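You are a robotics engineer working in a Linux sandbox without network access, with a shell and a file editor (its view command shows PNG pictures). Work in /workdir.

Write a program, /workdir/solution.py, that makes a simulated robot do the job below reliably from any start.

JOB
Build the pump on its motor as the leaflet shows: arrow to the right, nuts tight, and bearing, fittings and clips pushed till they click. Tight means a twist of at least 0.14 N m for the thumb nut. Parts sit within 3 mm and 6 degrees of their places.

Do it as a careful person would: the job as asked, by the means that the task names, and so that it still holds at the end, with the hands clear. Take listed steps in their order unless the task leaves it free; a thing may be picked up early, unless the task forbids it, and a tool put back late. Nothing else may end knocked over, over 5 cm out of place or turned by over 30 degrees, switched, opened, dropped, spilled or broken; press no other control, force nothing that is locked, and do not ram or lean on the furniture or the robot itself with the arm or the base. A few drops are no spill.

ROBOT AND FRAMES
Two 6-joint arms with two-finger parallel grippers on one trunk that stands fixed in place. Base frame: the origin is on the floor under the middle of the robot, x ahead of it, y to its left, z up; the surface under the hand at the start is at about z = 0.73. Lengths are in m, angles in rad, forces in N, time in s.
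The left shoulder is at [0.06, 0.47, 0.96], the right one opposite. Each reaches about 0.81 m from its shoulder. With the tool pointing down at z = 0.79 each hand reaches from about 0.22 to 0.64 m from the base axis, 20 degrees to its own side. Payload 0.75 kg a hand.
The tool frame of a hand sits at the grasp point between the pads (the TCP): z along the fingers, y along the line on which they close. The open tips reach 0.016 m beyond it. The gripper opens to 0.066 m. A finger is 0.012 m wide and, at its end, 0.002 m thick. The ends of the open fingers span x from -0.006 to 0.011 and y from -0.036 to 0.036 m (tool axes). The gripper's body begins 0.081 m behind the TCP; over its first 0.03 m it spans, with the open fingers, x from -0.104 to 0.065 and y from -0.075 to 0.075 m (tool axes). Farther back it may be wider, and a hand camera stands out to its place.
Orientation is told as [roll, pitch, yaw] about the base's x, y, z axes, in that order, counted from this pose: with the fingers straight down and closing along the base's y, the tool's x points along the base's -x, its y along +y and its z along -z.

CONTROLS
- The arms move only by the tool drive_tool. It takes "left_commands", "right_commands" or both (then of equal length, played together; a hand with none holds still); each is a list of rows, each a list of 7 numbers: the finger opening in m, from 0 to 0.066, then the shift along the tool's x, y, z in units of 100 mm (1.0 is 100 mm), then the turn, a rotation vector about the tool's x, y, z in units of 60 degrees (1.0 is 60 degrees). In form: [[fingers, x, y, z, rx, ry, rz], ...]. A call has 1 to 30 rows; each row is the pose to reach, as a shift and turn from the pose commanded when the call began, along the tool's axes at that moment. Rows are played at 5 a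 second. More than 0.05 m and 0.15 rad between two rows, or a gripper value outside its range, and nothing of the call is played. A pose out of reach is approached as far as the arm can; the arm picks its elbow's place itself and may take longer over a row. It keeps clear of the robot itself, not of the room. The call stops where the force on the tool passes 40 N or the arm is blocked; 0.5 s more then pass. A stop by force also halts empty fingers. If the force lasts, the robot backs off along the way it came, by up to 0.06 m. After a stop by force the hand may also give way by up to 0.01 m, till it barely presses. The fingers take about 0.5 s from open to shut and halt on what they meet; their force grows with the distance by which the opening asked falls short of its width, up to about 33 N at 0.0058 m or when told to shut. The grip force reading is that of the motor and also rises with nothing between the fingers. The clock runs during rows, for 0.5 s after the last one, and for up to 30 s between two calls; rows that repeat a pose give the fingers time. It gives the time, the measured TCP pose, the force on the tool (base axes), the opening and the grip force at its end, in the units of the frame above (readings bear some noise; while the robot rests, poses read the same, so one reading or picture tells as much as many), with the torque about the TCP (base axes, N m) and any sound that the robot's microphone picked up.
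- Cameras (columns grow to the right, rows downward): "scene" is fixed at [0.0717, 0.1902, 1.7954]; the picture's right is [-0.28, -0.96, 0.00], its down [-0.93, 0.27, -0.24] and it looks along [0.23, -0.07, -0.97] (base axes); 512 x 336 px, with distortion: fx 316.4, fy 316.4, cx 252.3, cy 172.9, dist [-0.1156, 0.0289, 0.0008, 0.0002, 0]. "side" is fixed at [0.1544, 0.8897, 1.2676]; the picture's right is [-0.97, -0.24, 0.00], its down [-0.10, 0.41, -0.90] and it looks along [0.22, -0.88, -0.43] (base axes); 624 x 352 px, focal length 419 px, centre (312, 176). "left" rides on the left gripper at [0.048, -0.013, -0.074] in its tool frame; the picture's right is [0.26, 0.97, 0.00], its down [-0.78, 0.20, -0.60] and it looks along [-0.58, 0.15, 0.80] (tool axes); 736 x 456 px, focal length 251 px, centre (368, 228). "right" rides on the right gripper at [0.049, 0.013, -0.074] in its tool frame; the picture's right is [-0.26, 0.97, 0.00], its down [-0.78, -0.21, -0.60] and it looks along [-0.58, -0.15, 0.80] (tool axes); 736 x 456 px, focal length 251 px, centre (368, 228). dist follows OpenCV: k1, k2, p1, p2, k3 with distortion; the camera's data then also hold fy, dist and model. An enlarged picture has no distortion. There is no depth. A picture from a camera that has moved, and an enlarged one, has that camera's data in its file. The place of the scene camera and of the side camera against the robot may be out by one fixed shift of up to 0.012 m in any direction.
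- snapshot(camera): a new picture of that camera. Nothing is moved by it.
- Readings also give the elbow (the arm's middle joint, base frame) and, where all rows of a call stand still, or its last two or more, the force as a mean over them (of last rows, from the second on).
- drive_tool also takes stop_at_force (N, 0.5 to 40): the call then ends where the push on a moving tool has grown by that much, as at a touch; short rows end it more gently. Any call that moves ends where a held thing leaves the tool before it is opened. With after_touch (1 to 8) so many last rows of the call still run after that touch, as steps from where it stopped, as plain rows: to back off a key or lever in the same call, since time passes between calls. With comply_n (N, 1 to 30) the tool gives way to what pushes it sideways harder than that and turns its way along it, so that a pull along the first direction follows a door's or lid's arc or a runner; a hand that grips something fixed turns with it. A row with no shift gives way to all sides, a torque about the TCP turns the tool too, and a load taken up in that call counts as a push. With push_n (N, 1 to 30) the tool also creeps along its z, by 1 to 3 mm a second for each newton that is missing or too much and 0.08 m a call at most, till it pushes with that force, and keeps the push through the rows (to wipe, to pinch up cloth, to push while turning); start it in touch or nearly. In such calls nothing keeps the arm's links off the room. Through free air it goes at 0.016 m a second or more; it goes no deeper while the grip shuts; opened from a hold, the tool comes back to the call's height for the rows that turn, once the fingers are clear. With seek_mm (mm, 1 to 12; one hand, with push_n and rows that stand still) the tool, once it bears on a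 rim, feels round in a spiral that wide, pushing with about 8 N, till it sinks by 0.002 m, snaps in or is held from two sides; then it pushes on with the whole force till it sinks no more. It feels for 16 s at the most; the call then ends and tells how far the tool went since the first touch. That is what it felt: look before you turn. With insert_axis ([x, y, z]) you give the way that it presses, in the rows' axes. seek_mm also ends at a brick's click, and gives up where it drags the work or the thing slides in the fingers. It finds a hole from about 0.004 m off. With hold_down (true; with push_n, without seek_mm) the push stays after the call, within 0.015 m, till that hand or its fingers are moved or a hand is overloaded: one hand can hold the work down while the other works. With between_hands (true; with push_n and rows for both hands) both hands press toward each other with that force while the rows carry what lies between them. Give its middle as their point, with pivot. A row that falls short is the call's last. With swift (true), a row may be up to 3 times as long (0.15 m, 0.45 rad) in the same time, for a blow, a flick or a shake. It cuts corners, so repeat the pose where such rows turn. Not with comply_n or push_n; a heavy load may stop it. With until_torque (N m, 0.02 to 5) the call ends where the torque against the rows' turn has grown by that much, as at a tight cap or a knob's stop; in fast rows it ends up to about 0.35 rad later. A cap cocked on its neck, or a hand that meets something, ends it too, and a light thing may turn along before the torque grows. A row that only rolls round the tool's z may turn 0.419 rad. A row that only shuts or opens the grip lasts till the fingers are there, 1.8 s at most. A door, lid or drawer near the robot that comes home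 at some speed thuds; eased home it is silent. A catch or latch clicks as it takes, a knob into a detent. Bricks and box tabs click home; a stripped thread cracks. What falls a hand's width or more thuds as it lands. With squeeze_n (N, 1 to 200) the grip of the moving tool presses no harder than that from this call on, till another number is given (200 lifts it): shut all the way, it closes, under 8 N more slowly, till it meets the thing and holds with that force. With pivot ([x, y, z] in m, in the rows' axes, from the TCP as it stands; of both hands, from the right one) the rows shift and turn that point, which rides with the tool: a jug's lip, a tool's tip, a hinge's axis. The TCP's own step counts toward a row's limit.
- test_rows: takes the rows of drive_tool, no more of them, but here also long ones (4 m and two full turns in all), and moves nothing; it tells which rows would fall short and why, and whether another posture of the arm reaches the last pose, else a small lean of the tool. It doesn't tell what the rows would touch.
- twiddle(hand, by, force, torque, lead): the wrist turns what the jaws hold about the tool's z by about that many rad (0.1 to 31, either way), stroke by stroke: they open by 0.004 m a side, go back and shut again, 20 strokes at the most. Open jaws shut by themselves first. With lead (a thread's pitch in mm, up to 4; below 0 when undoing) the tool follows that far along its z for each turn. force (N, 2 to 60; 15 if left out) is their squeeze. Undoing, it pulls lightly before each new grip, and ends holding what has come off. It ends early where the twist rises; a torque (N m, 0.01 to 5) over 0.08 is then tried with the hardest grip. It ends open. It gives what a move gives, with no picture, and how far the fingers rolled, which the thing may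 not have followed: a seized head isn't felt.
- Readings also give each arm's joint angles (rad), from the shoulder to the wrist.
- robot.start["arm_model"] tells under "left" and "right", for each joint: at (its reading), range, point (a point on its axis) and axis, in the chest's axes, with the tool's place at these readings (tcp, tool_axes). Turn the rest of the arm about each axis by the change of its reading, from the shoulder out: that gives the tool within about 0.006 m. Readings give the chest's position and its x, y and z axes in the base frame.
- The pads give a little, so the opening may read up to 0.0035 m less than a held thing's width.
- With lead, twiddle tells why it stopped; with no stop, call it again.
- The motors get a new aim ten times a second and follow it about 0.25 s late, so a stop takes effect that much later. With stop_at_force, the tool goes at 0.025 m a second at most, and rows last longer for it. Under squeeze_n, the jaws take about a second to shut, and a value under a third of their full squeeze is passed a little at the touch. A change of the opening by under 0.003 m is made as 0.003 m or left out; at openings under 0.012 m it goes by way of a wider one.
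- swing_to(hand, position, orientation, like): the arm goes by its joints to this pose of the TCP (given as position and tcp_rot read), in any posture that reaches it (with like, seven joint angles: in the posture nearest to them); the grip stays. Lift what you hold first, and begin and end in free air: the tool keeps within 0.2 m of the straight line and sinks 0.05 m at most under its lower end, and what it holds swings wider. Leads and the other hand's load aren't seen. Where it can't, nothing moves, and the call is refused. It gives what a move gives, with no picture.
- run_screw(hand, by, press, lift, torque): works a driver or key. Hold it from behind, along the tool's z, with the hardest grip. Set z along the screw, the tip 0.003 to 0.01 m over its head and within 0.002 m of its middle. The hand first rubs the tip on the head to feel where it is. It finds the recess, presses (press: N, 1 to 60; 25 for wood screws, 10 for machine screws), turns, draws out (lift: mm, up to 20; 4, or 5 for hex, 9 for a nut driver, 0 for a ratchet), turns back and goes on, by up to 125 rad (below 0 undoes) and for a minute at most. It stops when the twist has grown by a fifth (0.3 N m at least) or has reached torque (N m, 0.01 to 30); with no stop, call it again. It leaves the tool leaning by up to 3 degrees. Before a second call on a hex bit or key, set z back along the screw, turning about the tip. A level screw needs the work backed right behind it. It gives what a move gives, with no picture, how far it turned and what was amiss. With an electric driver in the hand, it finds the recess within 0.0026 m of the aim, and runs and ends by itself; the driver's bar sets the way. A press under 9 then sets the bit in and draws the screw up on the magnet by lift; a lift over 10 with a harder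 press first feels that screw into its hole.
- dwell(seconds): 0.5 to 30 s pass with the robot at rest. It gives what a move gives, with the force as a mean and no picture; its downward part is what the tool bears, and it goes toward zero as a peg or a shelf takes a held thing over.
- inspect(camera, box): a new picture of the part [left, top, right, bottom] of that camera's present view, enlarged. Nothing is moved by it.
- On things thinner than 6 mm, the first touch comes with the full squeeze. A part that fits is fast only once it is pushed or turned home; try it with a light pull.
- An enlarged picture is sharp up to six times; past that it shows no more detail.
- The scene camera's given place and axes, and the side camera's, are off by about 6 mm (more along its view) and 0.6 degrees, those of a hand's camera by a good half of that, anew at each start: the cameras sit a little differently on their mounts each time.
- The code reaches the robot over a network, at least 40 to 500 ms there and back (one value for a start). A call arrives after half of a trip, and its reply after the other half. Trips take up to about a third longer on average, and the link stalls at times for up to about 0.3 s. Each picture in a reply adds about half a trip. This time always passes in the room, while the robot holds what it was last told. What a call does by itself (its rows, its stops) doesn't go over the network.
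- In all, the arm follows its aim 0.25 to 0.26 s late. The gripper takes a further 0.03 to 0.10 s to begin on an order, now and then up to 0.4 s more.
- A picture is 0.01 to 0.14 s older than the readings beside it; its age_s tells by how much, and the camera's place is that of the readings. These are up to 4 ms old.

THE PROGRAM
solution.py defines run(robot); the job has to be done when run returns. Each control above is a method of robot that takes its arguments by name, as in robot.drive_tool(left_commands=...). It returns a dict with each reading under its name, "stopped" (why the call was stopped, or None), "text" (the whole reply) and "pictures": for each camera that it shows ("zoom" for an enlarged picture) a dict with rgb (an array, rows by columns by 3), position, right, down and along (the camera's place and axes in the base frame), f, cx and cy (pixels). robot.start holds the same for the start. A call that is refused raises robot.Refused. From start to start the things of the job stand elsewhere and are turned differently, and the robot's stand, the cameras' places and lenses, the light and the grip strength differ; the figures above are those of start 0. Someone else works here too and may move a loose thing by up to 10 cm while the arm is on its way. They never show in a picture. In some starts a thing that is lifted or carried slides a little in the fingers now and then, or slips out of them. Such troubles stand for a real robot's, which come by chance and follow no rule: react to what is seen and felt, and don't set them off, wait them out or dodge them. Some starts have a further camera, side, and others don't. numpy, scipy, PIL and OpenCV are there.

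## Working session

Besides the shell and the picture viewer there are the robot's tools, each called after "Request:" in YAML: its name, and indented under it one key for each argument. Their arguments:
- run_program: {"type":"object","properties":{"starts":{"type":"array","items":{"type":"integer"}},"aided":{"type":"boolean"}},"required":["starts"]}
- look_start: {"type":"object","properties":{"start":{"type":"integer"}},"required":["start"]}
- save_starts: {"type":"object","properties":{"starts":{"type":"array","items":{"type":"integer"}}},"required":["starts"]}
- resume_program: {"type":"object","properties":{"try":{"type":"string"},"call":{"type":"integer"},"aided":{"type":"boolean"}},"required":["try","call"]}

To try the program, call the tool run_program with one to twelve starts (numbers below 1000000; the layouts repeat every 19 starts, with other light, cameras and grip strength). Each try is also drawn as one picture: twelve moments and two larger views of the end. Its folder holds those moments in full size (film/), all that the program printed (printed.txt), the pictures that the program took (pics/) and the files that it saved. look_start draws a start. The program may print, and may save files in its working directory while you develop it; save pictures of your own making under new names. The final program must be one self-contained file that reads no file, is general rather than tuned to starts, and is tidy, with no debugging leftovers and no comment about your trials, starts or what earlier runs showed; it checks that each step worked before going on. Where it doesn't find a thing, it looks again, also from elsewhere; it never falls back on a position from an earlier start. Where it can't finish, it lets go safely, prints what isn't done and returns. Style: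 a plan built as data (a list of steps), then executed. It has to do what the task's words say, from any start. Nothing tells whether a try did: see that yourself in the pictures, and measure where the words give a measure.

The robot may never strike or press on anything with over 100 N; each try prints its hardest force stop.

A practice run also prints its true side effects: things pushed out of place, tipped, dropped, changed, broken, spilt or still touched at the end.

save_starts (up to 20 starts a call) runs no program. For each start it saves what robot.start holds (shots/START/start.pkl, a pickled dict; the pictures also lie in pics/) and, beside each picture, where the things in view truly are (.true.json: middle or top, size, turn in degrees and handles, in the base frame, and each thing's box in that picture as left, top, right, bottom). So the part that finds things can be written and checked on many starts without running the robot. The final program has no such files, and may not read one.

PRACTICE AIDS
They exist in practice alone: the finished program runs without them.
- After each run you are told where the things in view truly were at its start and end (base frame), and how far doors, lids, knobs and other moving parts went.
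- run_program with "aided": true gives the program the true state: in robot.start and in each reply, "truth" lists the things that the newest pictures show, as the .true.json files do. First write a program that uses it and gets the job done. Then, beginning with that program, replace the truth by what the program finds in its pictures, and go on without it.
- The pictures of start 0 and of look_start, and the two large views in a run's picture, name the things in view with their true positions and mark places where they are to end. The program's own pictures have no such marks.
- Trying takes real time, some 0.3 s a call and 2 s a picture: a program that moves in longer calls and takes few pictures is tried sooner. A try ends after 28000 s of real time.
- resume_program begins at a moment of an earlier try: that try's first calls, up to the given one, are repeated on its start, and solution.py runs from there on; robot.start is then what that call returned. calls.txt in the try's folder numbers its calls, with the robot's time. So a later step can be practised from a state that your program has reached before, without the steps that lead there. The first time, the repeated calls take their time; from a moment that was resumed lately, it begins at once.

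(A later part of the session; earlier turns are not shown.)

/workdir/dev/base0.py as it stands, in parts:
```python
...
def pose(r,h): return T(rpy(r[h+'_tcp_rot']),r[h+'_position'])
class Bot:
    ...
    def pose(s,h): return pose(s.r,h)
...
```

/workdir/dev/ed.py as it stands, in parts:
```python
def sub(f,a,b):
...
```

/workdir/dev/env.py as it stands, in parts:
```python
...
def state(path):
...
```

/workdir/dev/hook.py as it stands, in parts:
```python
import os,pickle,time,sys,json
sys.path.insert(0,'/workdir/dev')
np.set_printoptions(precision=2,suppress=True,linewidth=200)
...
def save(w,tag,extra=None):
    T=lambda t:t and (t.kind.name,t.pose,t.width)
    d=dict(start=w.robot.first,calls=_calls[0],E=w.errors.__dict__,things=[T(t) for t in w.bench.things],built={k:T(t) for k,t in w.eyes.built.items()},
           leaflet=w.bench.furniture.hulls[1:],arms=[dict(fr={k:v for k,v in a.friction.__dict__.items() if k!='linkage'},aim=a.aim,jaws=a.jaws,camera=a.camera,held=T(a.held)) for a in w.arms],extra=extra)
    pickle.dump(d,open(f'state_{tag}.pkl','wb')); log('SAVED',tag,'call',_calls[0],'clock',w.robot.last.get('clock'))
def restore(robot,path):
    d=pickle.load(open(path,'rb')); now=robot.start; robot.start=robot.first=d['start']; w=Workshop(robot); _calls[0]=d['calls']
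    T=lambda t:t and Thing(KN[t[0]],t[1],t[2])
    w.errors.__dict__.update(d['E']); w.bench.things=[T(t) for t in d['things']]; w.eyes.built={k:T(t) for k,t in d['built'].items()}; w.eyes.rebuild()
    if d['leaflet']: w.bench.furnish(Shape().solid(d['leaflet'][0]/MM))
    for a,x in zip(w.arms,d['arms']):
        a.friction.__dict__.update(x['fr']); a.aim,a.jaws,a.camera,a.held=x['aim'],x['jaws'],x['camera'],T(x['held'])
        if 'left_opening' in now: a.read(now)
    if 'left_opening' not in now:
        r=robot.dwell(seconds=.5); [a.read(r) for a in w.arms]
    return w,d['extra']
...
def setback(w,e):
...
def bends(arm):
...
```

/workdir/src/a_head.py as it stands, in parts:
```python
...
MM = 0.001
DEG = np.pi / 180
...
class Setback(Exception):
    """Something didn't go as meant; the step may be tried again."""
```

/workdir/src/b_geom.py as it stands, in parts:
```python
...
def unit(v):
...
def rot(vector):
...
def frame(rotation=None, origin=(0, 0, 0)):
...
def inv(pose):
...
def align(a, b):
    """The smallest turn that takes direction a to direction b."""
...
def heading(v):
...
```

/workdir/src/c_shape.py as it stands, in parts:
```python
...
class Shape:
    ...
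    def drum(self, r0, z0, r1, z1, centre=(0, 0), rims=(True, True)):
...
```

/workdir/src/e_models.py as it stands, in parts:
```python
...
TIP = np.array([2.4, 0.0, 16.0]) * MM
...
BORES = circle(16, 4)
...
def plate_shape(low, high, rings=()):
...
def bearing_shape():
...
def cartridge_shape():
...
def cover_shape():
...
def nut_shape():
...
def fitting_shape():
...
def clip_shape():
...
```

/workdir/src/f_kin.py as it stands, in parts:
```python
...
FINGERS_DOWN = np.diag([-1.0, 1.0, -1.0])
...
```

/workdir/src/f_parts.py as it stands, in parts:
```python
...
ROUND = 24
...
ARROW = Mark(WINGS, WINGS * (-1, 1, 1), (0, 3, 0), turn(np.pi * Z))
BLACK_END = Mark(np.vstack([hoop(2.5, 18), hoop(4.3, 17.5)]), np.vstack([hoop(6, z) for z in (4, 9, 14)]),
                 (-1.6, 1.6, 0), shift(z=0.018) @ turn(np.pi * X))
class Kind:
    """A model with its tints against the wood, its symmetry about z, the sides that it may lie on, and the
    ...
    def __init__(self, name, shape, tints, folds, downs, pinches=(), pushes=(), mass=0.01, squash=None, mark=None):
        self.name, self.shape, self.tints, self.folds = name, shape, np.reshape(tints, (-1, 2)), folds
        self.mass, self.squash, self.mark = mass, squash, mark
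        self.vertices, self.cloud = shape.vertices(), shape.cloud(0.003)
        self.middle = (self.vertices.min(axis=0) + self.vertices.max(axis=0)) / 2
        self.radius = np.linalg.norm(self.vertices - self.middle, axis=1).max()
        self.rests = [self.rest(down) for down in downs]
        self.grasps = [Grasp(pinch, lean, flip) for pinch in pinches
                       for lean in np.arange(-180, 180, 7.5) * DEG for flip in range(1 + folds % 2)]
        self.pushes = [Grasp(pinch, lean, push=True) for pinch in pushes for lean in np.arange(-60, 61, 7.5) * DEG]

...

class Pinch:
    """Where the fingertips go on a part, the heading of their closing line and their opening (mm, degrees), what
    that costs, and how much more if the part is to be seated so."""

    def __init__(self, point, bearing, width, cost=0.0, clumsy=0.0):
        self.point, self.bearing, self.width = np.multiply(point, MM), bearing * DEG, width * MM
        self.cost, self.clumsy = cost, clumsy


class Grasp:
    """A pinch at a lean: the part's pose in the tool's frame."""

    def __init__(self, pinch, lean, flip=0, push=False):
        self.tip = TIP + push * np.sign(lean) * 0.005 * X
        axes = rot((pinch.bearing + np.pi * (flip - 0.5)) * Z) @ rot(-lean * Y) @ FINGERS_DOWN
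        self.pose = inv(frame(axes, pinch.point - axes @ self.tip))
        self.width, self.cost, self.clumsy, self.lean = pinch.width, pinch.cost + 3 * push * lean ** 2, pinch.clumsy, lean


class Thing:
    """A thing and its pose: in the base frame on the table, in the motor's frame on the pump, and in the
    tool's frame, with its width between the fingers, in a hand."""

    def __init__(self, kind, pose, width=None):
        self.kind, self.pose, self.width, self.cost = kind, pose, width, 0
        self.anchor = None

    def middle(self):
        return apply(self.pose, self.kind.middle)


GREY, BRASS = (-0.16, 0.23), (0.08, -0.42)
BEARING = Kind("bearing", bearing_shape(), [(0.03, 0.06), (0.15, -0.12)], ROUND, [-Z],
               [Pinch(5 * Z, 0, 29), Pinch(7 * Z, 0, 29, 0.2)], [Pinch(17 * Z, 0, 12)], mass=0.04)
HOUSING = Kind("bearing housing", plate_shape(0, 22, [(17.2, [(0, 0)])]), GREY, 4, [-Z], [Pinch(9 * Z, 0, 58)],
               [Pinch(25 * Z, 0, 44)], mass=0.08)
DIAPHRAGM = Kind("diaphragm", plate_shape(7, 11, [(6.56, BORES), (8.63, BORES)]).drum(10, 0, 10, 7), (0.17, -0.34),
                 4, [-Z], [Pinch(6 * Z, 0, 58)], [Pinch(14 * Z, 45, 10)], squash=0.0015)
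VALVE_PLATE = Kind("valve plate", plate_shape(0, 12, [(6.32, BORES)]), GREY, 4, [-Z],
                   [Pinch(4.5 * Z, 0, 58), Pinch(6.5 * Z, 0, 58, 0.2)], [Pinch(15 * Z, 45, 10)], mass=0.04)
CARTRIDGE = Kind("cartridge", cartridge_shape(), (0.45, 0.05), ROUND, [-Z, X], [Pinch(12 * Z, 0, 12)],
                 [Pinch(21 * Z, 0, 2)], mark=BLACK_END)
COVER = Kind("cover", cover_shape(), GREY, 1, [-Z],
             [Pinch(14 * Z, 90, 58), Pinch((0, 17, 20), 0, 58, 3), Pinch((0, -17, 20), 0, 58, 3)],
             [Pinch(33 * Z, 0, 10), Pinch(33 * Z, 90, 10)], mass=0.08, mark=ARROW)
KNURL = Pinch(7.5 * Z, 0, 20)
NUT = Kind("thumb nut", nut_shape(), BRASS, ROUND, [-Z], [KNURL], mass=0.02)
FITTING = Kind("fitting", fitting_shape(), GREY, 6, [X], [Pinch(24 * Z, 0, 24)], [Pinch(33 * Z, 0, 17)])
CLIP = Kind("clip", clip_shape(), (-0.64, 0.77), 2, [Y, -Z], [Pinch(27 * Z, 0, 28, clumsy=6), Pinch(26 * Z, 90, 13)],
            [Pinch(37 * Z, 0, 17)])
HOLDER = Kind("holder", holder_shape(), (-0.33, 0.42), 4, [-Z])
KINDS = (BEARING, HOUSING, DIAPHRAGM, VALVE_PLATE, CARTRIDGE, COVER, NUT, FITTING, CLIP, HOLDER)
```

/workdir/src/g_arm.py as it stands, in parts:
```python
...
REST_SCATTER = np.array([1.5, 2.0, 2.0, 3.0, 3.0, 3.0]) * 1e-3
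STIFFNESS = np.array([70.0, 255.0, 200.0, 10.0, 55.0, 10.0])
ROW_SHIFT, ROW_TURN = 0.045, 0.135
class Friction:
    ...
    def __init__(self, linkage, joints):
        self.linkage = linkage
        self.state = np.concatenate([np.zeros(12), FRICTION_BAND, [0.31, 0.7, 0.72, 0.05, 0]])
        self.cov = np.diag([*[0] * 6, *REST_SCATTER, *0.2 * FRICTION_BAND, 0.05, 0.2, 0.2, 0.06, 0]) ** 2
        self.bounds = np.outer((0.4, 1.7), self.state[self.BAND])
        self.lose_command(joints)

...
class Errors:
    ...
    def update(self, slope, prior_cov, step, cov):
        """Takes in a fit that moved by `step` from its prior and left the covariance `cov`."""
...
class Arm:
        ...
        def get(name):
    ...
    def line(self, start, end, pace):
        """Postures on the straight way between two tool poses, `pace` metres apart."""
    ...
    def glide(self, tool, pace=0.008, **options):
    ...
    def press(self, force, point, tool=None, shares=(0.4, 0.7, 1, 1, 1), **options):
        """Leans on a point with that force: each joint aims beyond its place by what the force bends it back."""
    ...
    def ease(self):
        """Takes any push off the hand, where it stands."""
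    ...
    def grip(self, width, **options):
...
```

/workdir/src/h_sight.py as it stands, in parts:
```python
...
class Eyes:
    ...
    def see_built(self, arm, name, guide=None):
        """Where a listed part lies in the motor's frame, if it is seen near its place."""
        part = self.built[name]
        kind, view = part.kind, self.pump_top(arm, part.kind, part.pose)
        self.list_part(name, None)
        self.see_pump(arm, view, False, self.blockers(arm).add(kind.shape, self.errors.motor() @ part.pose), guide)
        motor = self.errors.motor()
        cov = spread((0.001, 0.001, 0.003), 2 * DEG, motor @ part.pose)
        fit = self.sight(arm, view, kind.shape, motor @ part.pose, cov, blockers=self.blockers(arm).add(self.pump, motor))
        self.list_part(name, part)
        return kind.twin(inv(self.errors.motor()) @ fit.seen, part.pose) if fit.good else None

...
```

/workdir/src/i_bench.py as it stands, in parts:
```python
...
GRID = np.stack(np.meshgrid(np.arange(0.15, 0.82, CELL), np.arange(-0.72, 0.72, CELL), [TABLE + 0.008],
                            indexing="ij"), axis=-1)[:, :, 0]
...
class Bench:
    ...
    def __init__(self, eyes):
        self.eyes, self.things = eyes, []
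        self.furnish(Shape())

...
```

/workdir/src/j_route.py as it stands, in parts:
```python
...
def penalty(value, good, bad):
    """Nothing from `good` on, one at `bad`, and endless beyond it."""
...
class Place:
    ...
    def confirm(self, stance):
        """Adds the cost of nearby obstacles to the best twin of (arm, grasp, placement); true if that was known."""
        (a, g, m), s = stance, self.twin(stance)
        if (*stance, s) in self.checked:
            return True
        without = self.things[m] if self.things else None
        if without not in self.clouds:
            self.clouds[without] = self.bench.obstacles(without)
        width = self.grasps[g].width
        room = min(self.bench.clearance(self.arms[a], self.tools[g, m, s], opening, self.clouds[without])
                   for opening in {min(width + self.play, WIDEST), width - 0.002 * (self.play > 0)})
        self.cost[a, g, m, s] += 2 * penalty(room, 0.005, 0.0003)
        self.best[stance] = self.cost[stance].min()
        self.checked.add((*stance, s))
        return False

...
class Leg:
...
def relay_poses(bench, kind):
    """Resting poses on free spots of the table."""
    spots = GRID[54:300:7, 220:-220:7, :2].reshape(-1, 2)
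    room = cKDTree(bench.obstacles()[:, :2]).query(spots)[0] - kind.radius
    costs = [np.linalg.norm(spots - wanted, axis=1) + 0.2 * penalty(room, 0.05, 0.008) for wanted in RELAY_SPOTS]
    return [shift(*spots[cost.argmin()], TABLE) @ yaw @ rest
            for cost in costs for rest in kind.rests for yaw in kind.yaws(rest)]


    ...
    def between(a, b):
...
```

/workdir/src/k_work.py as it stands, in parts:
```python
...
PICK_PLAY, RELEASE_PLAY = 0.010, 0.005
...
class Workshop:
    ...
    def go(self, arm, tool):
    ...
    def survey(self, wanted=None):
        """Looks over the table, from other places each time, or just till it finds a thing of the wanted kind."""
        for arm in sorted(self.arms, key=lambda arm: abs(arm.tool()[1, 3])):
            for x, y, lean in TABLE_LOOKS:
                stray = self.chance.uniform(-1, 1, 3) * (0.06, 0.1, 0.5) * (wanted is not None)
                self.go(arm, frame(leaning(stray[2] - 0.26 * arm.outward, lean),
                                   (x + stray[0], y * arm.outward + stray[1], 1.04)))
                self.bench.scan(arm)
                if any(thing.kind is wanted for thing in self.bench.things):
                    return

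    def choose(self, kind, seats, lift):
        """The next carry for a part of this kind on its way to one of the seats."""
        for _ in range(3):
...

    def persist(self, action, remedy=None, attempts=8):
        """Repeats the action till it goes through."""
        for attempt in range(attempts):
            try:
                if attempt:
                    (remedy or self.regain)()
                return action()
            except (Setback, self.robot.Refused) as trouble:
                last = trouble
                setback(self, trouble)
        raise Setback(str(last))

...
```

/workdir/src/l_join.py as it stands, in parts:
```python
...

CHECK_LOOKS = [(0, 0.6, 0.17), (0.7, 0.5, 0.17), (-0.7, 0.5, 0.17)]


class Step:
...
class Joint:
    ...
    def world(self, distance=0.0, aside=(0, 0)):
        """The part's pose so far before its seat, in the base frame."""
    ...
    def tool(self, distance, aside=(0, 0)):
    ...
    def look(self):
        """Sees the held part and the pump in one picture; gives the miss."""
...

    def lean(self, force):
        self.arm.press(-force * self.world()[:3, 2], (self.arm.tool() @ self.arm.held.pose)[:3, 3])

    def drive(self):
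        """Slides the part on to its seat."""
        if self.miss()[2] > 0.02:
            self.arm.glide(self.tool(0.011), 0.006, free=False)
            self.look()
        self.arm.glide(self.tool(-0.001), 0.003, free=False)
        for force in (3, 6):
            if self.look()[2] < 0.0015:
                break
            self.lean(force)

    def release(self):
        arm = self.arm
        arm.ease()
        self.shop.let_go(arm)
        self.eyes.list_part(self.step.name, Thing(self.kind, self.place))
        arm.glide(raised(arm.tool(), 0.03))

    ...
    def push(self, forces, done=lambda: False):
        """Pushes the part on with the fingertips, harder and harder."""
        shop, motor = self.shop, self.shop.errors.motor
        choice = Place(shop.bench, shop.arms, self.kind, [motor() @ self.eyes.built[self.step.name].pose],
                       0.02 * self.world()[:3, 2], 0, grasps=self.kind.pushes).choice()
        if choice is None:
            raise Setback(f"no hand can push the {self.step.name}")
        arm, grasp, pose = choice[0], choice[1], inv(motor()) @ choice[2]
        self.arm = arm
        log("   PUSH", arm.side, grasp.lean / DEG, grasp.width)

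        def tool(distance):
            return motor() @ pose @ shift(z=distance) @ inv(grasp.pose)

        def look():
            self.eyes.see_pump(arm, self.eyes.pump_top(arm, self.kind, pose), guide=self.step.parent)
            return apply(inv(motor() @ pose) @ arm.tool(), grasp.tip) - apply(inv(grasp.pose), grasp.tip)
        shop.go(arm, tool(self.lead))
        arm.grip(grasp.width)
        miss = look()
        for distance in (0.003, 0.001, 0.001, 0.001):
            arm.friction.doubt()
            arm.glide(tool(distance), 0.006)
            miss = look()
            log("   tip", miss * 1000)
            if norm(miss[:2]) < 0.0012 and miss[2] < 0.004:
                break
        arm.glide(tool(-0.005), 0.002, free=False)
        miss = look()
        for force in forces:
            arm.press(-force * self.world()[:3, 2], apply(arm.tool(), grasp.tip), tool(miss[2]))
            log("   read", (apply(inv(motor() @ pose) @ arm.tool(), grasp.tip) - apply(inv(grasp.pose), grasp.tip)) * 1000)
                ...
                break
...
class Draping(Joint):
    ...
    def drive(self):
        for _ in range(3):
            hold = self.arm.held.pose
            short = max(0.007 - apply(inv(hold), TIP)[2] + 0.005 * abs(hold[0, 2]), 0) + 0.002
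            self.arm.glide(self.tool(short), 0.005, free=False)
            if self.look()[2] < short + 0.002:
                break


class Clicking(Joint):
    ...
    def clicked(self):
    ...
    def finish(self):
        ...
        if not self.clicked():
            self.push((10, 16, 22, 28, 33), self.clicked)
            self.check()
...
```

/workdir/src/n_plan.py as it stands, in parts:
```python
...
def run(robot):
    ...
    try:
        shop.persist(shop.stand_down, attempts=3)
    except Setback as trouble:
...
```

```bash
cd /workdir; python3 - <<'EOF'
import sys; sys.path.insert(0,'/workdir/dev')
from ed import sub,between
sub('g_arm.py','np.array([70.0, 255.0, 200.0, 10.0, 55.0, 10.0])','np.array([88.0, 220.0, 220.0, 55.0, 100.0, 45.0])')
sub('g_arm.py','[0.31, 0.7, 0.72, 0.05, 0]','[0.27, 0.5, 0.76, 0.05, 0]')
sub('a_head.py','''    """Something didn't go as meant; the step may be tried again."""
''','''    """Something didn't go as meant; the step may be tried again."""

    weight = 1


class Impasse(Setback):
    """A setback that trying again will hardly mend."""

    weight = 3
''')
between('f_parts.py','class Pinch:','class Thing:','''class Pinch:
    """Where the fingertips go on a part, their closing line and their opening (in mm), what that costs, and how
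    much more if the part is to be seated so."""

    def __init__(self, point, line, width, cost=0.0, clumsy=0.0):
        self.point, self.line, self.width = np.multiply(point, MM), unit(line), width * MM
        self.cost, self.clumsy = cost, clumsy


class Grasp:
    """A pinch at a lean: the part's pose in the tool's frame."""

    def __init__(self, pinch, lean, way=1, push=False):
        self.tip = TIP + push * np.sign(lean) * 0.005 * X
        axes = align(Y, way * pinch.line) @ rot(-lean * Y) @ FINGERS_DOWN
        self.pose = inv(frame(axes, pinch.point - axes @ self.tip))
        self.width, self.cost, self.clumsy, self.lean = pinch.width, pinch.cost + 3 * push * lean ** 2, pinch.clumsy, lean


''')
sub('f_parts.py','''[Grasp(pinch, lean, flip) for pinch in pinches
                       for lean in np.arange(-180, 180, 7.5) * DEG for flip in range(1 + folds % 2)]''','''[Grasp(pinch, lean, way) for pinch in pinches for lean in np.arange(-180, 180, 7.5) * DEG
                       for way in ((1, -1) if folds % 2 or pinch.line[2] else (1,))]''')
between('f_parts.py','BEARING = Kind','HOLDER = Kind','''BEARING = Kind("bearing", bearing_shape(), [(0.03, 0.06), (0.15, -0.12)], ROUND, [-Z],
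               [Pinch(5 * Z, X, 29), Pinch(7 * Z, X, 29, 0.2)], [Pinch(17 * Z, X, 12)], mass=0.04)
HOUSING = Kind("bearing housing", plate_shape(0, 22, [(17.2, [(0, 0)])]), GREY, 4, [-Z], [Pinch(9 * Z, X, 58)],
               [Pinch(25 * Z, X, 44)], mass=0.08)
DIAPHRAGM = Kind("diaphragm", plate_shape(7, 11, [(6.56, BORES), (8.63, BORES)]).drum(10, 0, 10, 7), (0.17, -0.34),
                 4, [-Z], [Pinch(6 * Z, X, 58)], [Pinch(14 * Z, X + Y, 10)], squash=0.0015)
VALVE_PLATE = Kind("valve plate", plate_shape(0, 12, [(6.32, BORES)]), GREY, 4, [-Z],
                   [Pinch(4.5 * Z, X, 58), Pinch(6.5 * Z, X, 58, 0.2)], [Pinch(15 * Z, X + Y, 10)], mass=0.04)
CARTRIDGE = Kind("cartridge", cartridge_shape(), (0.45, 0.05), ROUND, [-Z, X], [Pinch(12 * Z, X, 12)],
                 [Pinch(21 * Z, X, 2)], mark=BLACK_END)
COVER = Kind("cover", cover_shape(), GREY, 1, [-Z],
             [Pinch(14 * Z, Y, 58), Pinch((0, 17, 20), X, 58, 3), Pinch((0, -17, 20), X, 58, 3)],
             [Pinch(33 * Z, X, 10), Pinch(33 * Z, Y, 10)], mass=0.08, mark=ARROW)
KNURL = Pinch(7.5 * Z, X, 20)
NUT = Kind("thumb nut", nut_shape(), BRASS, ROUND, [-Z], [KNURL], mass=0.02)
FITTING = Kind("fitting", fitting_shape(), GREY, 6, [X], [Pinch(24 * Z, X, 24)], [Pinch(33 * Z, X, 12)])
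CLIP = Kind("clip", clip_shape(), (-0.64, 0.77), 2, [Y, -Z],
            [Pinch(27 * Z, X, 28, clumsy=6), Pinch(26 * Z, Y, 13), Pinch(29 * Z, Y, 13, 0.4),
             Pinch((11.5, 0, 17), Z, 34, 1.5, np.inf)], [Pinch(37 * Z, X, 17)])
''')
# stance leniency
sub('j_route.py','''        self.cost[a, g, m, s] += 2 * penalty(room, 0.005, 0.0003)''','''        self.cost[a, g, m, s] += 2 * penalty(room, 0.005, -0.0015 if self.arms[a].held else 0.0003)''')
sub('j_route.py','''    spots = GRID[54:300:7, 220:-220:7, :2].reshape(-1, 2)
''','''    spots = GRID[54:300:7, 220:-220:7, :2].reshape(-1, 2)
    spots = spots[spots[:, 0] > bench.nearest + 0.02]
''')
sub('j_route.py','"""Resting poses on free spots of the table."""','"""Resting poses on free spots of the table, no nearer to its edge than things were found."""')
sub('i_bench.py','''        self.eyes, self.things = eyes, []
''','''        self.eyes, self.things, self.nearest = eyes, [], 0.35
''')
sub('k_work.py','''                if any(thing.kind is wanted for thing in self.bench.things):
                    return
''','''                if any(thing.kind is wanted for thing in self.bench.things):
                    return
        if wanted is None:
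            self.bench.nearest = min([self.bench.nearest, *(thing.middle()[0] for thing in self.bench.things)])
''')
sub('k_work.py','''        for _ in range(3):
            things = [thing for thing in self.bench.things if thing.kind is kind]
            if things:
                break
            self.survey(kind)
        else:
            raise Setback(f"no {kind.name} can be found")''','''        if not any(thing.kind is kind for thing in self.bench.things):
            self.survey(kind)
        things = [thing for thing in self.bench.things if thing.kind is kind]
        if not things:
            raise Impasse(f"no {kind.name} can be found")''')
sub('k_work.py','''    def persist(self, action, remedy=None, attempts=8):
        """Repeats the action till it goes through."""
        for attempt in range(attempts):
            try:
                if attempt:
                    (remedy or self.regain)()
                return action()
            except (Setback, self.robot.Refused) as trouble:
                last = trouble
                setback(self, trouble)
        raise Setback(str(last))''','''    def persist(self, action, remedy=None, patience=10):
        """Repeats the action till it goes through."""
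        last = None
        while patience > 0:
            try:
                if last:
                    (remedy or self.regain)()
                return action()
            except (Setback, self.robot.Refused) as trouble:
                last, patience = trouble, patience - getattr(trouble, "weight", 1)
                setback(self, trouble)
        raise Setback(str(last))''')
sub('n_plan.py','attempts=3','patience=3')
sub('h_sight.py','part.pose) if fit.good else None','part.pose) if fit.good and fit.support > 0.48 else None')
sub('l_join.py','''    def lean(self, force):
        self.arm.press(-force * self.world()[:3, 2], (self.arm.tool() @ self.arm.held.pose)[:3, 3])
''','''    def lean(self, force):
        """Pushes on the held part, with the hand as it has to stand for the seat."""
        arm = self.arm
        stopped = arm.press(-force * self.world()[:3, 2], (arm.tool() @ arm.held.pose)[:3, 3], self.tool(self.miss()[2]))
        bends(arm)
        return stopped
''')
sub('l_join.py','''        self.arm.glide(self.tool(-0.001), 0.003, free=False)
        for force in (5, 10):
            if self.clicked():
                break
            self.look()
            self.lean(force)
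''','''        """Leans harder and harder on the part, till it clicks or the fingers slide on it."""
        arm = self.arm
        arm.glide(self.tool(-0.001), 0.003, free=False)
        limit = arm.tool()[:3, 3] @ self.world()[:3, 2] - max(self.look()[2], 0) - 0.006
        for force in PUSHES:
            if self.clicked() or self.lean(force) or self.clicked() or arm.tool()[:3, 3] @ self.world()[:3, 2] < limit:
                break
            self.look()
''')
sub('l_join.py','self.push((10, 16, 22, 28, 33), self.clicked)','self.push(PUSHES, self.clicked)')
sub('l_join.py','''(-0.7, 0.5, 0.17)]
''','''(-0.7, 0.5, 0.17)]
PUSHES = (7, 12, 16, 20, 24, 28, 32)
''')
sub('l_join.py','''0.02 * self.world()[:3, 2], 0, grasps=self.kind.pushes)''','''0.02 * self.world()[:3, 2], PICK_PLAY, grasps=self.kind.pushes)''')
sub('l_join.py','''        shop.go(arm, tool(self.lead))
        arm.grip(grasp.width)
        miss = look()''','''        arm.grip(grasp.width + PICK_PLAY)
        shop.go(arm, tool(self.lead))
        miss = look()''')
sub('l_join.py','''        arm.glide(tool(-0.005), 0.002, free=False)
''','''        arm.grip(grasp.width)
        arm.glide(tool(-0.005), 0.002, free=False)
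''')
sub('l_join.py','''        arm.ease()
        arm.glide(tool(0.025))''','''        arm.ease()
        arm.grip(grasp.width + PICK_PLAY)
        arm.glide(tool(0.025))''')
sub('/workdir/dev/hook.py',"    w.errors.__dict__.update(d['E']); w.bench.things=[T(t) for t in d['things']];","    w.errors.__dict__.update(d['E']); w.bench.things=[T(t) for t in d['things']]; w.bench.nearest=d.get('nearest',.25);")
sub('/workdir/dev/hook.py',"calls=_calls[0],","calls=_calls[0],nearest=w.bench.nearest,")
sub('/workdir/dev/env.py',"w.bench.things=[T(t) for t in d['things']];","w.bench.things=[T(t) for t in d['things']]; w.bench.nearest=d.get('nearest',.25);")
EOF
python3 - <<'EOF'
import json,glob
for s in (2,7):
  for f in glob.glob(f'/workdir/shots/{s}/pics/*scene*.true.json'):
    for t in json.load(open(f))['things']:
        if 'clip' in t['name'] or 'fitting' in t['name']: print(s,t)
EOF
grep -h "^\[.*ok .*\(clip\|fitting\)" runs/031_start2/out.txt; cd dev; python3 - <<'EOF'
from env import *
w=state('../runs/031_start2/state_survey.pkl')
for t in w.bench.things:
    if t.kind in(CLIP,FITTING): print(t.kind.name,t.middle(),heading(t.pose[:3,2])/DEG)
print(heading(CLIP.rests[0][:3,2])/DEG,heading(FITTING.rests[0][:3,2])/DEG,heading(CARTRIDGE.rests[1][:3,2])/DEG)
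EOF
```

```text
2 {'name': 'port fitting', 'centre': [0.409, 0.529, 0.742], 'size': [0.024, 0.028, 0.054], 'yaw': 108.0, 'tilt': 90, 'foot_top_z': [0.73, 0.754], 'box': [197, 121, 205, 129]}
2 {'name': 'port clip', 'centre': [0.569, -0.013, 0.737], 'size': [0.013, 0.028, 0.034], 'yaw': -76.0, 'tilt': 90, 'foot_top_z': [0.73, 0.743], 'box': [285, 197, 301, 210]}
2 {'name': 'port fitting', 'centre': [0.335, -0.13, 0.742], 'size': [0.024, 0.028, 0.054], 'yaw': 72.0, 'tilt': 90, 'foot_top_z': [0.73, 0.754], 'box': [221, 243, 232, 262]}
7 {'name': 'port fitting', 'centre': [0.256, 0.226, 0.742], 'size': [0.024, 0.028, 0.054], 'yaw': 89.0, 'tilt': 90, 'foot_top_z': [0.73, 0.754], 'box': [212, 114, 221, 124]}
7 {'name': 'port clip', 'centre': [0.381, -0.202, 0.737], 'size': [0.013, 0.028, 0.034], 'yaw': 133.0, 'tilt': 90, 'foot_top_z': [0.73, 0.743], 'box': [290, 185, 305, 198]}
7 {'name': 'port fitting', 'centre': [0.339, -0.338, 0.742], 'size': [0.024, 0.028, 0.054], 'yaw': 88.0, 'tilt': 90, 'foot_top_z': [0.73, 0.754], 'box': [297, 220, 310, 238]}
[90 131s] ok  port fitting fitting [  3.12 -10.88   1.65] 90 91
[90 131s] ok  port clip clip [-2.04 -3.66 -0.74] 90 90
[90 131s] ok  port fitting fitting [-4.38 -0.82  1.47] 90 90
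clip [ 0.567 -0.017  0.736] -76.9848061766342
clip [ 0.248 -0.125  0.737] -54.80941315867206
fitting [ 0.331 -0.131  0.743] -108.65747290951563
fitting [0.412 0.518 0.744] 106.44674284994363
90.0 0.0 0.0
```

```bash
cd /workdir; ls; ls dev dev/src 2>/dev/null | head -120; cat dev/build.sh; wc -l dev/src/* src/* 2>/dev/null
```

```text
__pycache__
dev
pics
runs
shots
solution.py
src
start0
dev:
__pycache__
base0.py
build.sh
cal0.pkl
cal3.pkl
cart.pkl
ed.py
env.py
finger.pkl
hook.py
m.png
m2.png
mont.py
motors.pkl
o.sh
o1.txt
o2.txt
side.pkl
t1.py
t10.py
t11.py
t12.py
t13.py
t14.py
t15.py
t16.py
t17.py
t18.py
t19.py
t2.py
t20.py
t21.py
t22.py
t23.py
t24.py
t25.py
t26.py
t26b.py
t26c.py
t27.py
t28.py
t3.py
t30.py
t31.py
t32.py
t33.py
t34.py
t35.py
t36.py
t37.py
t38.py
t39.py
t4.py
t40.py
t41.py
t42.py
t43.py
t44.py
t45.py
t46.py
t5.py
t6.py
t7.py
t8.py
t9.py
x_a.py
x_f.py
x_pick.py
x_survey.py
x_t.py
#!/bin/bash
# usage: build.sh [extra dev files]  -> /workdir/solution.py
cd /workdir; { for f in src/*.py; do cat $f; echo; echo; done; for f in "$@"; do cat dev/$f; echo; done; } > solution.py; python3 -m py_compile solution.py && wc -l solution.py
    30 src/a_head.py
    92 src/b_geom.py
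   147 src/c_shape.py
   192 src/d_view.py
   107 src/e_models.py
    64 src/f_kin.py
   142 src/f_parts.py
   252 src/g_arm.py
   132 src/h_sight.py
   191 src/i_bench.py
   176 src/j_route.py
   199 src/k_work.py
   254 src/l_join.py
   113 src/m_screw.py
    34 src/n_plan.py
  2125 total
```

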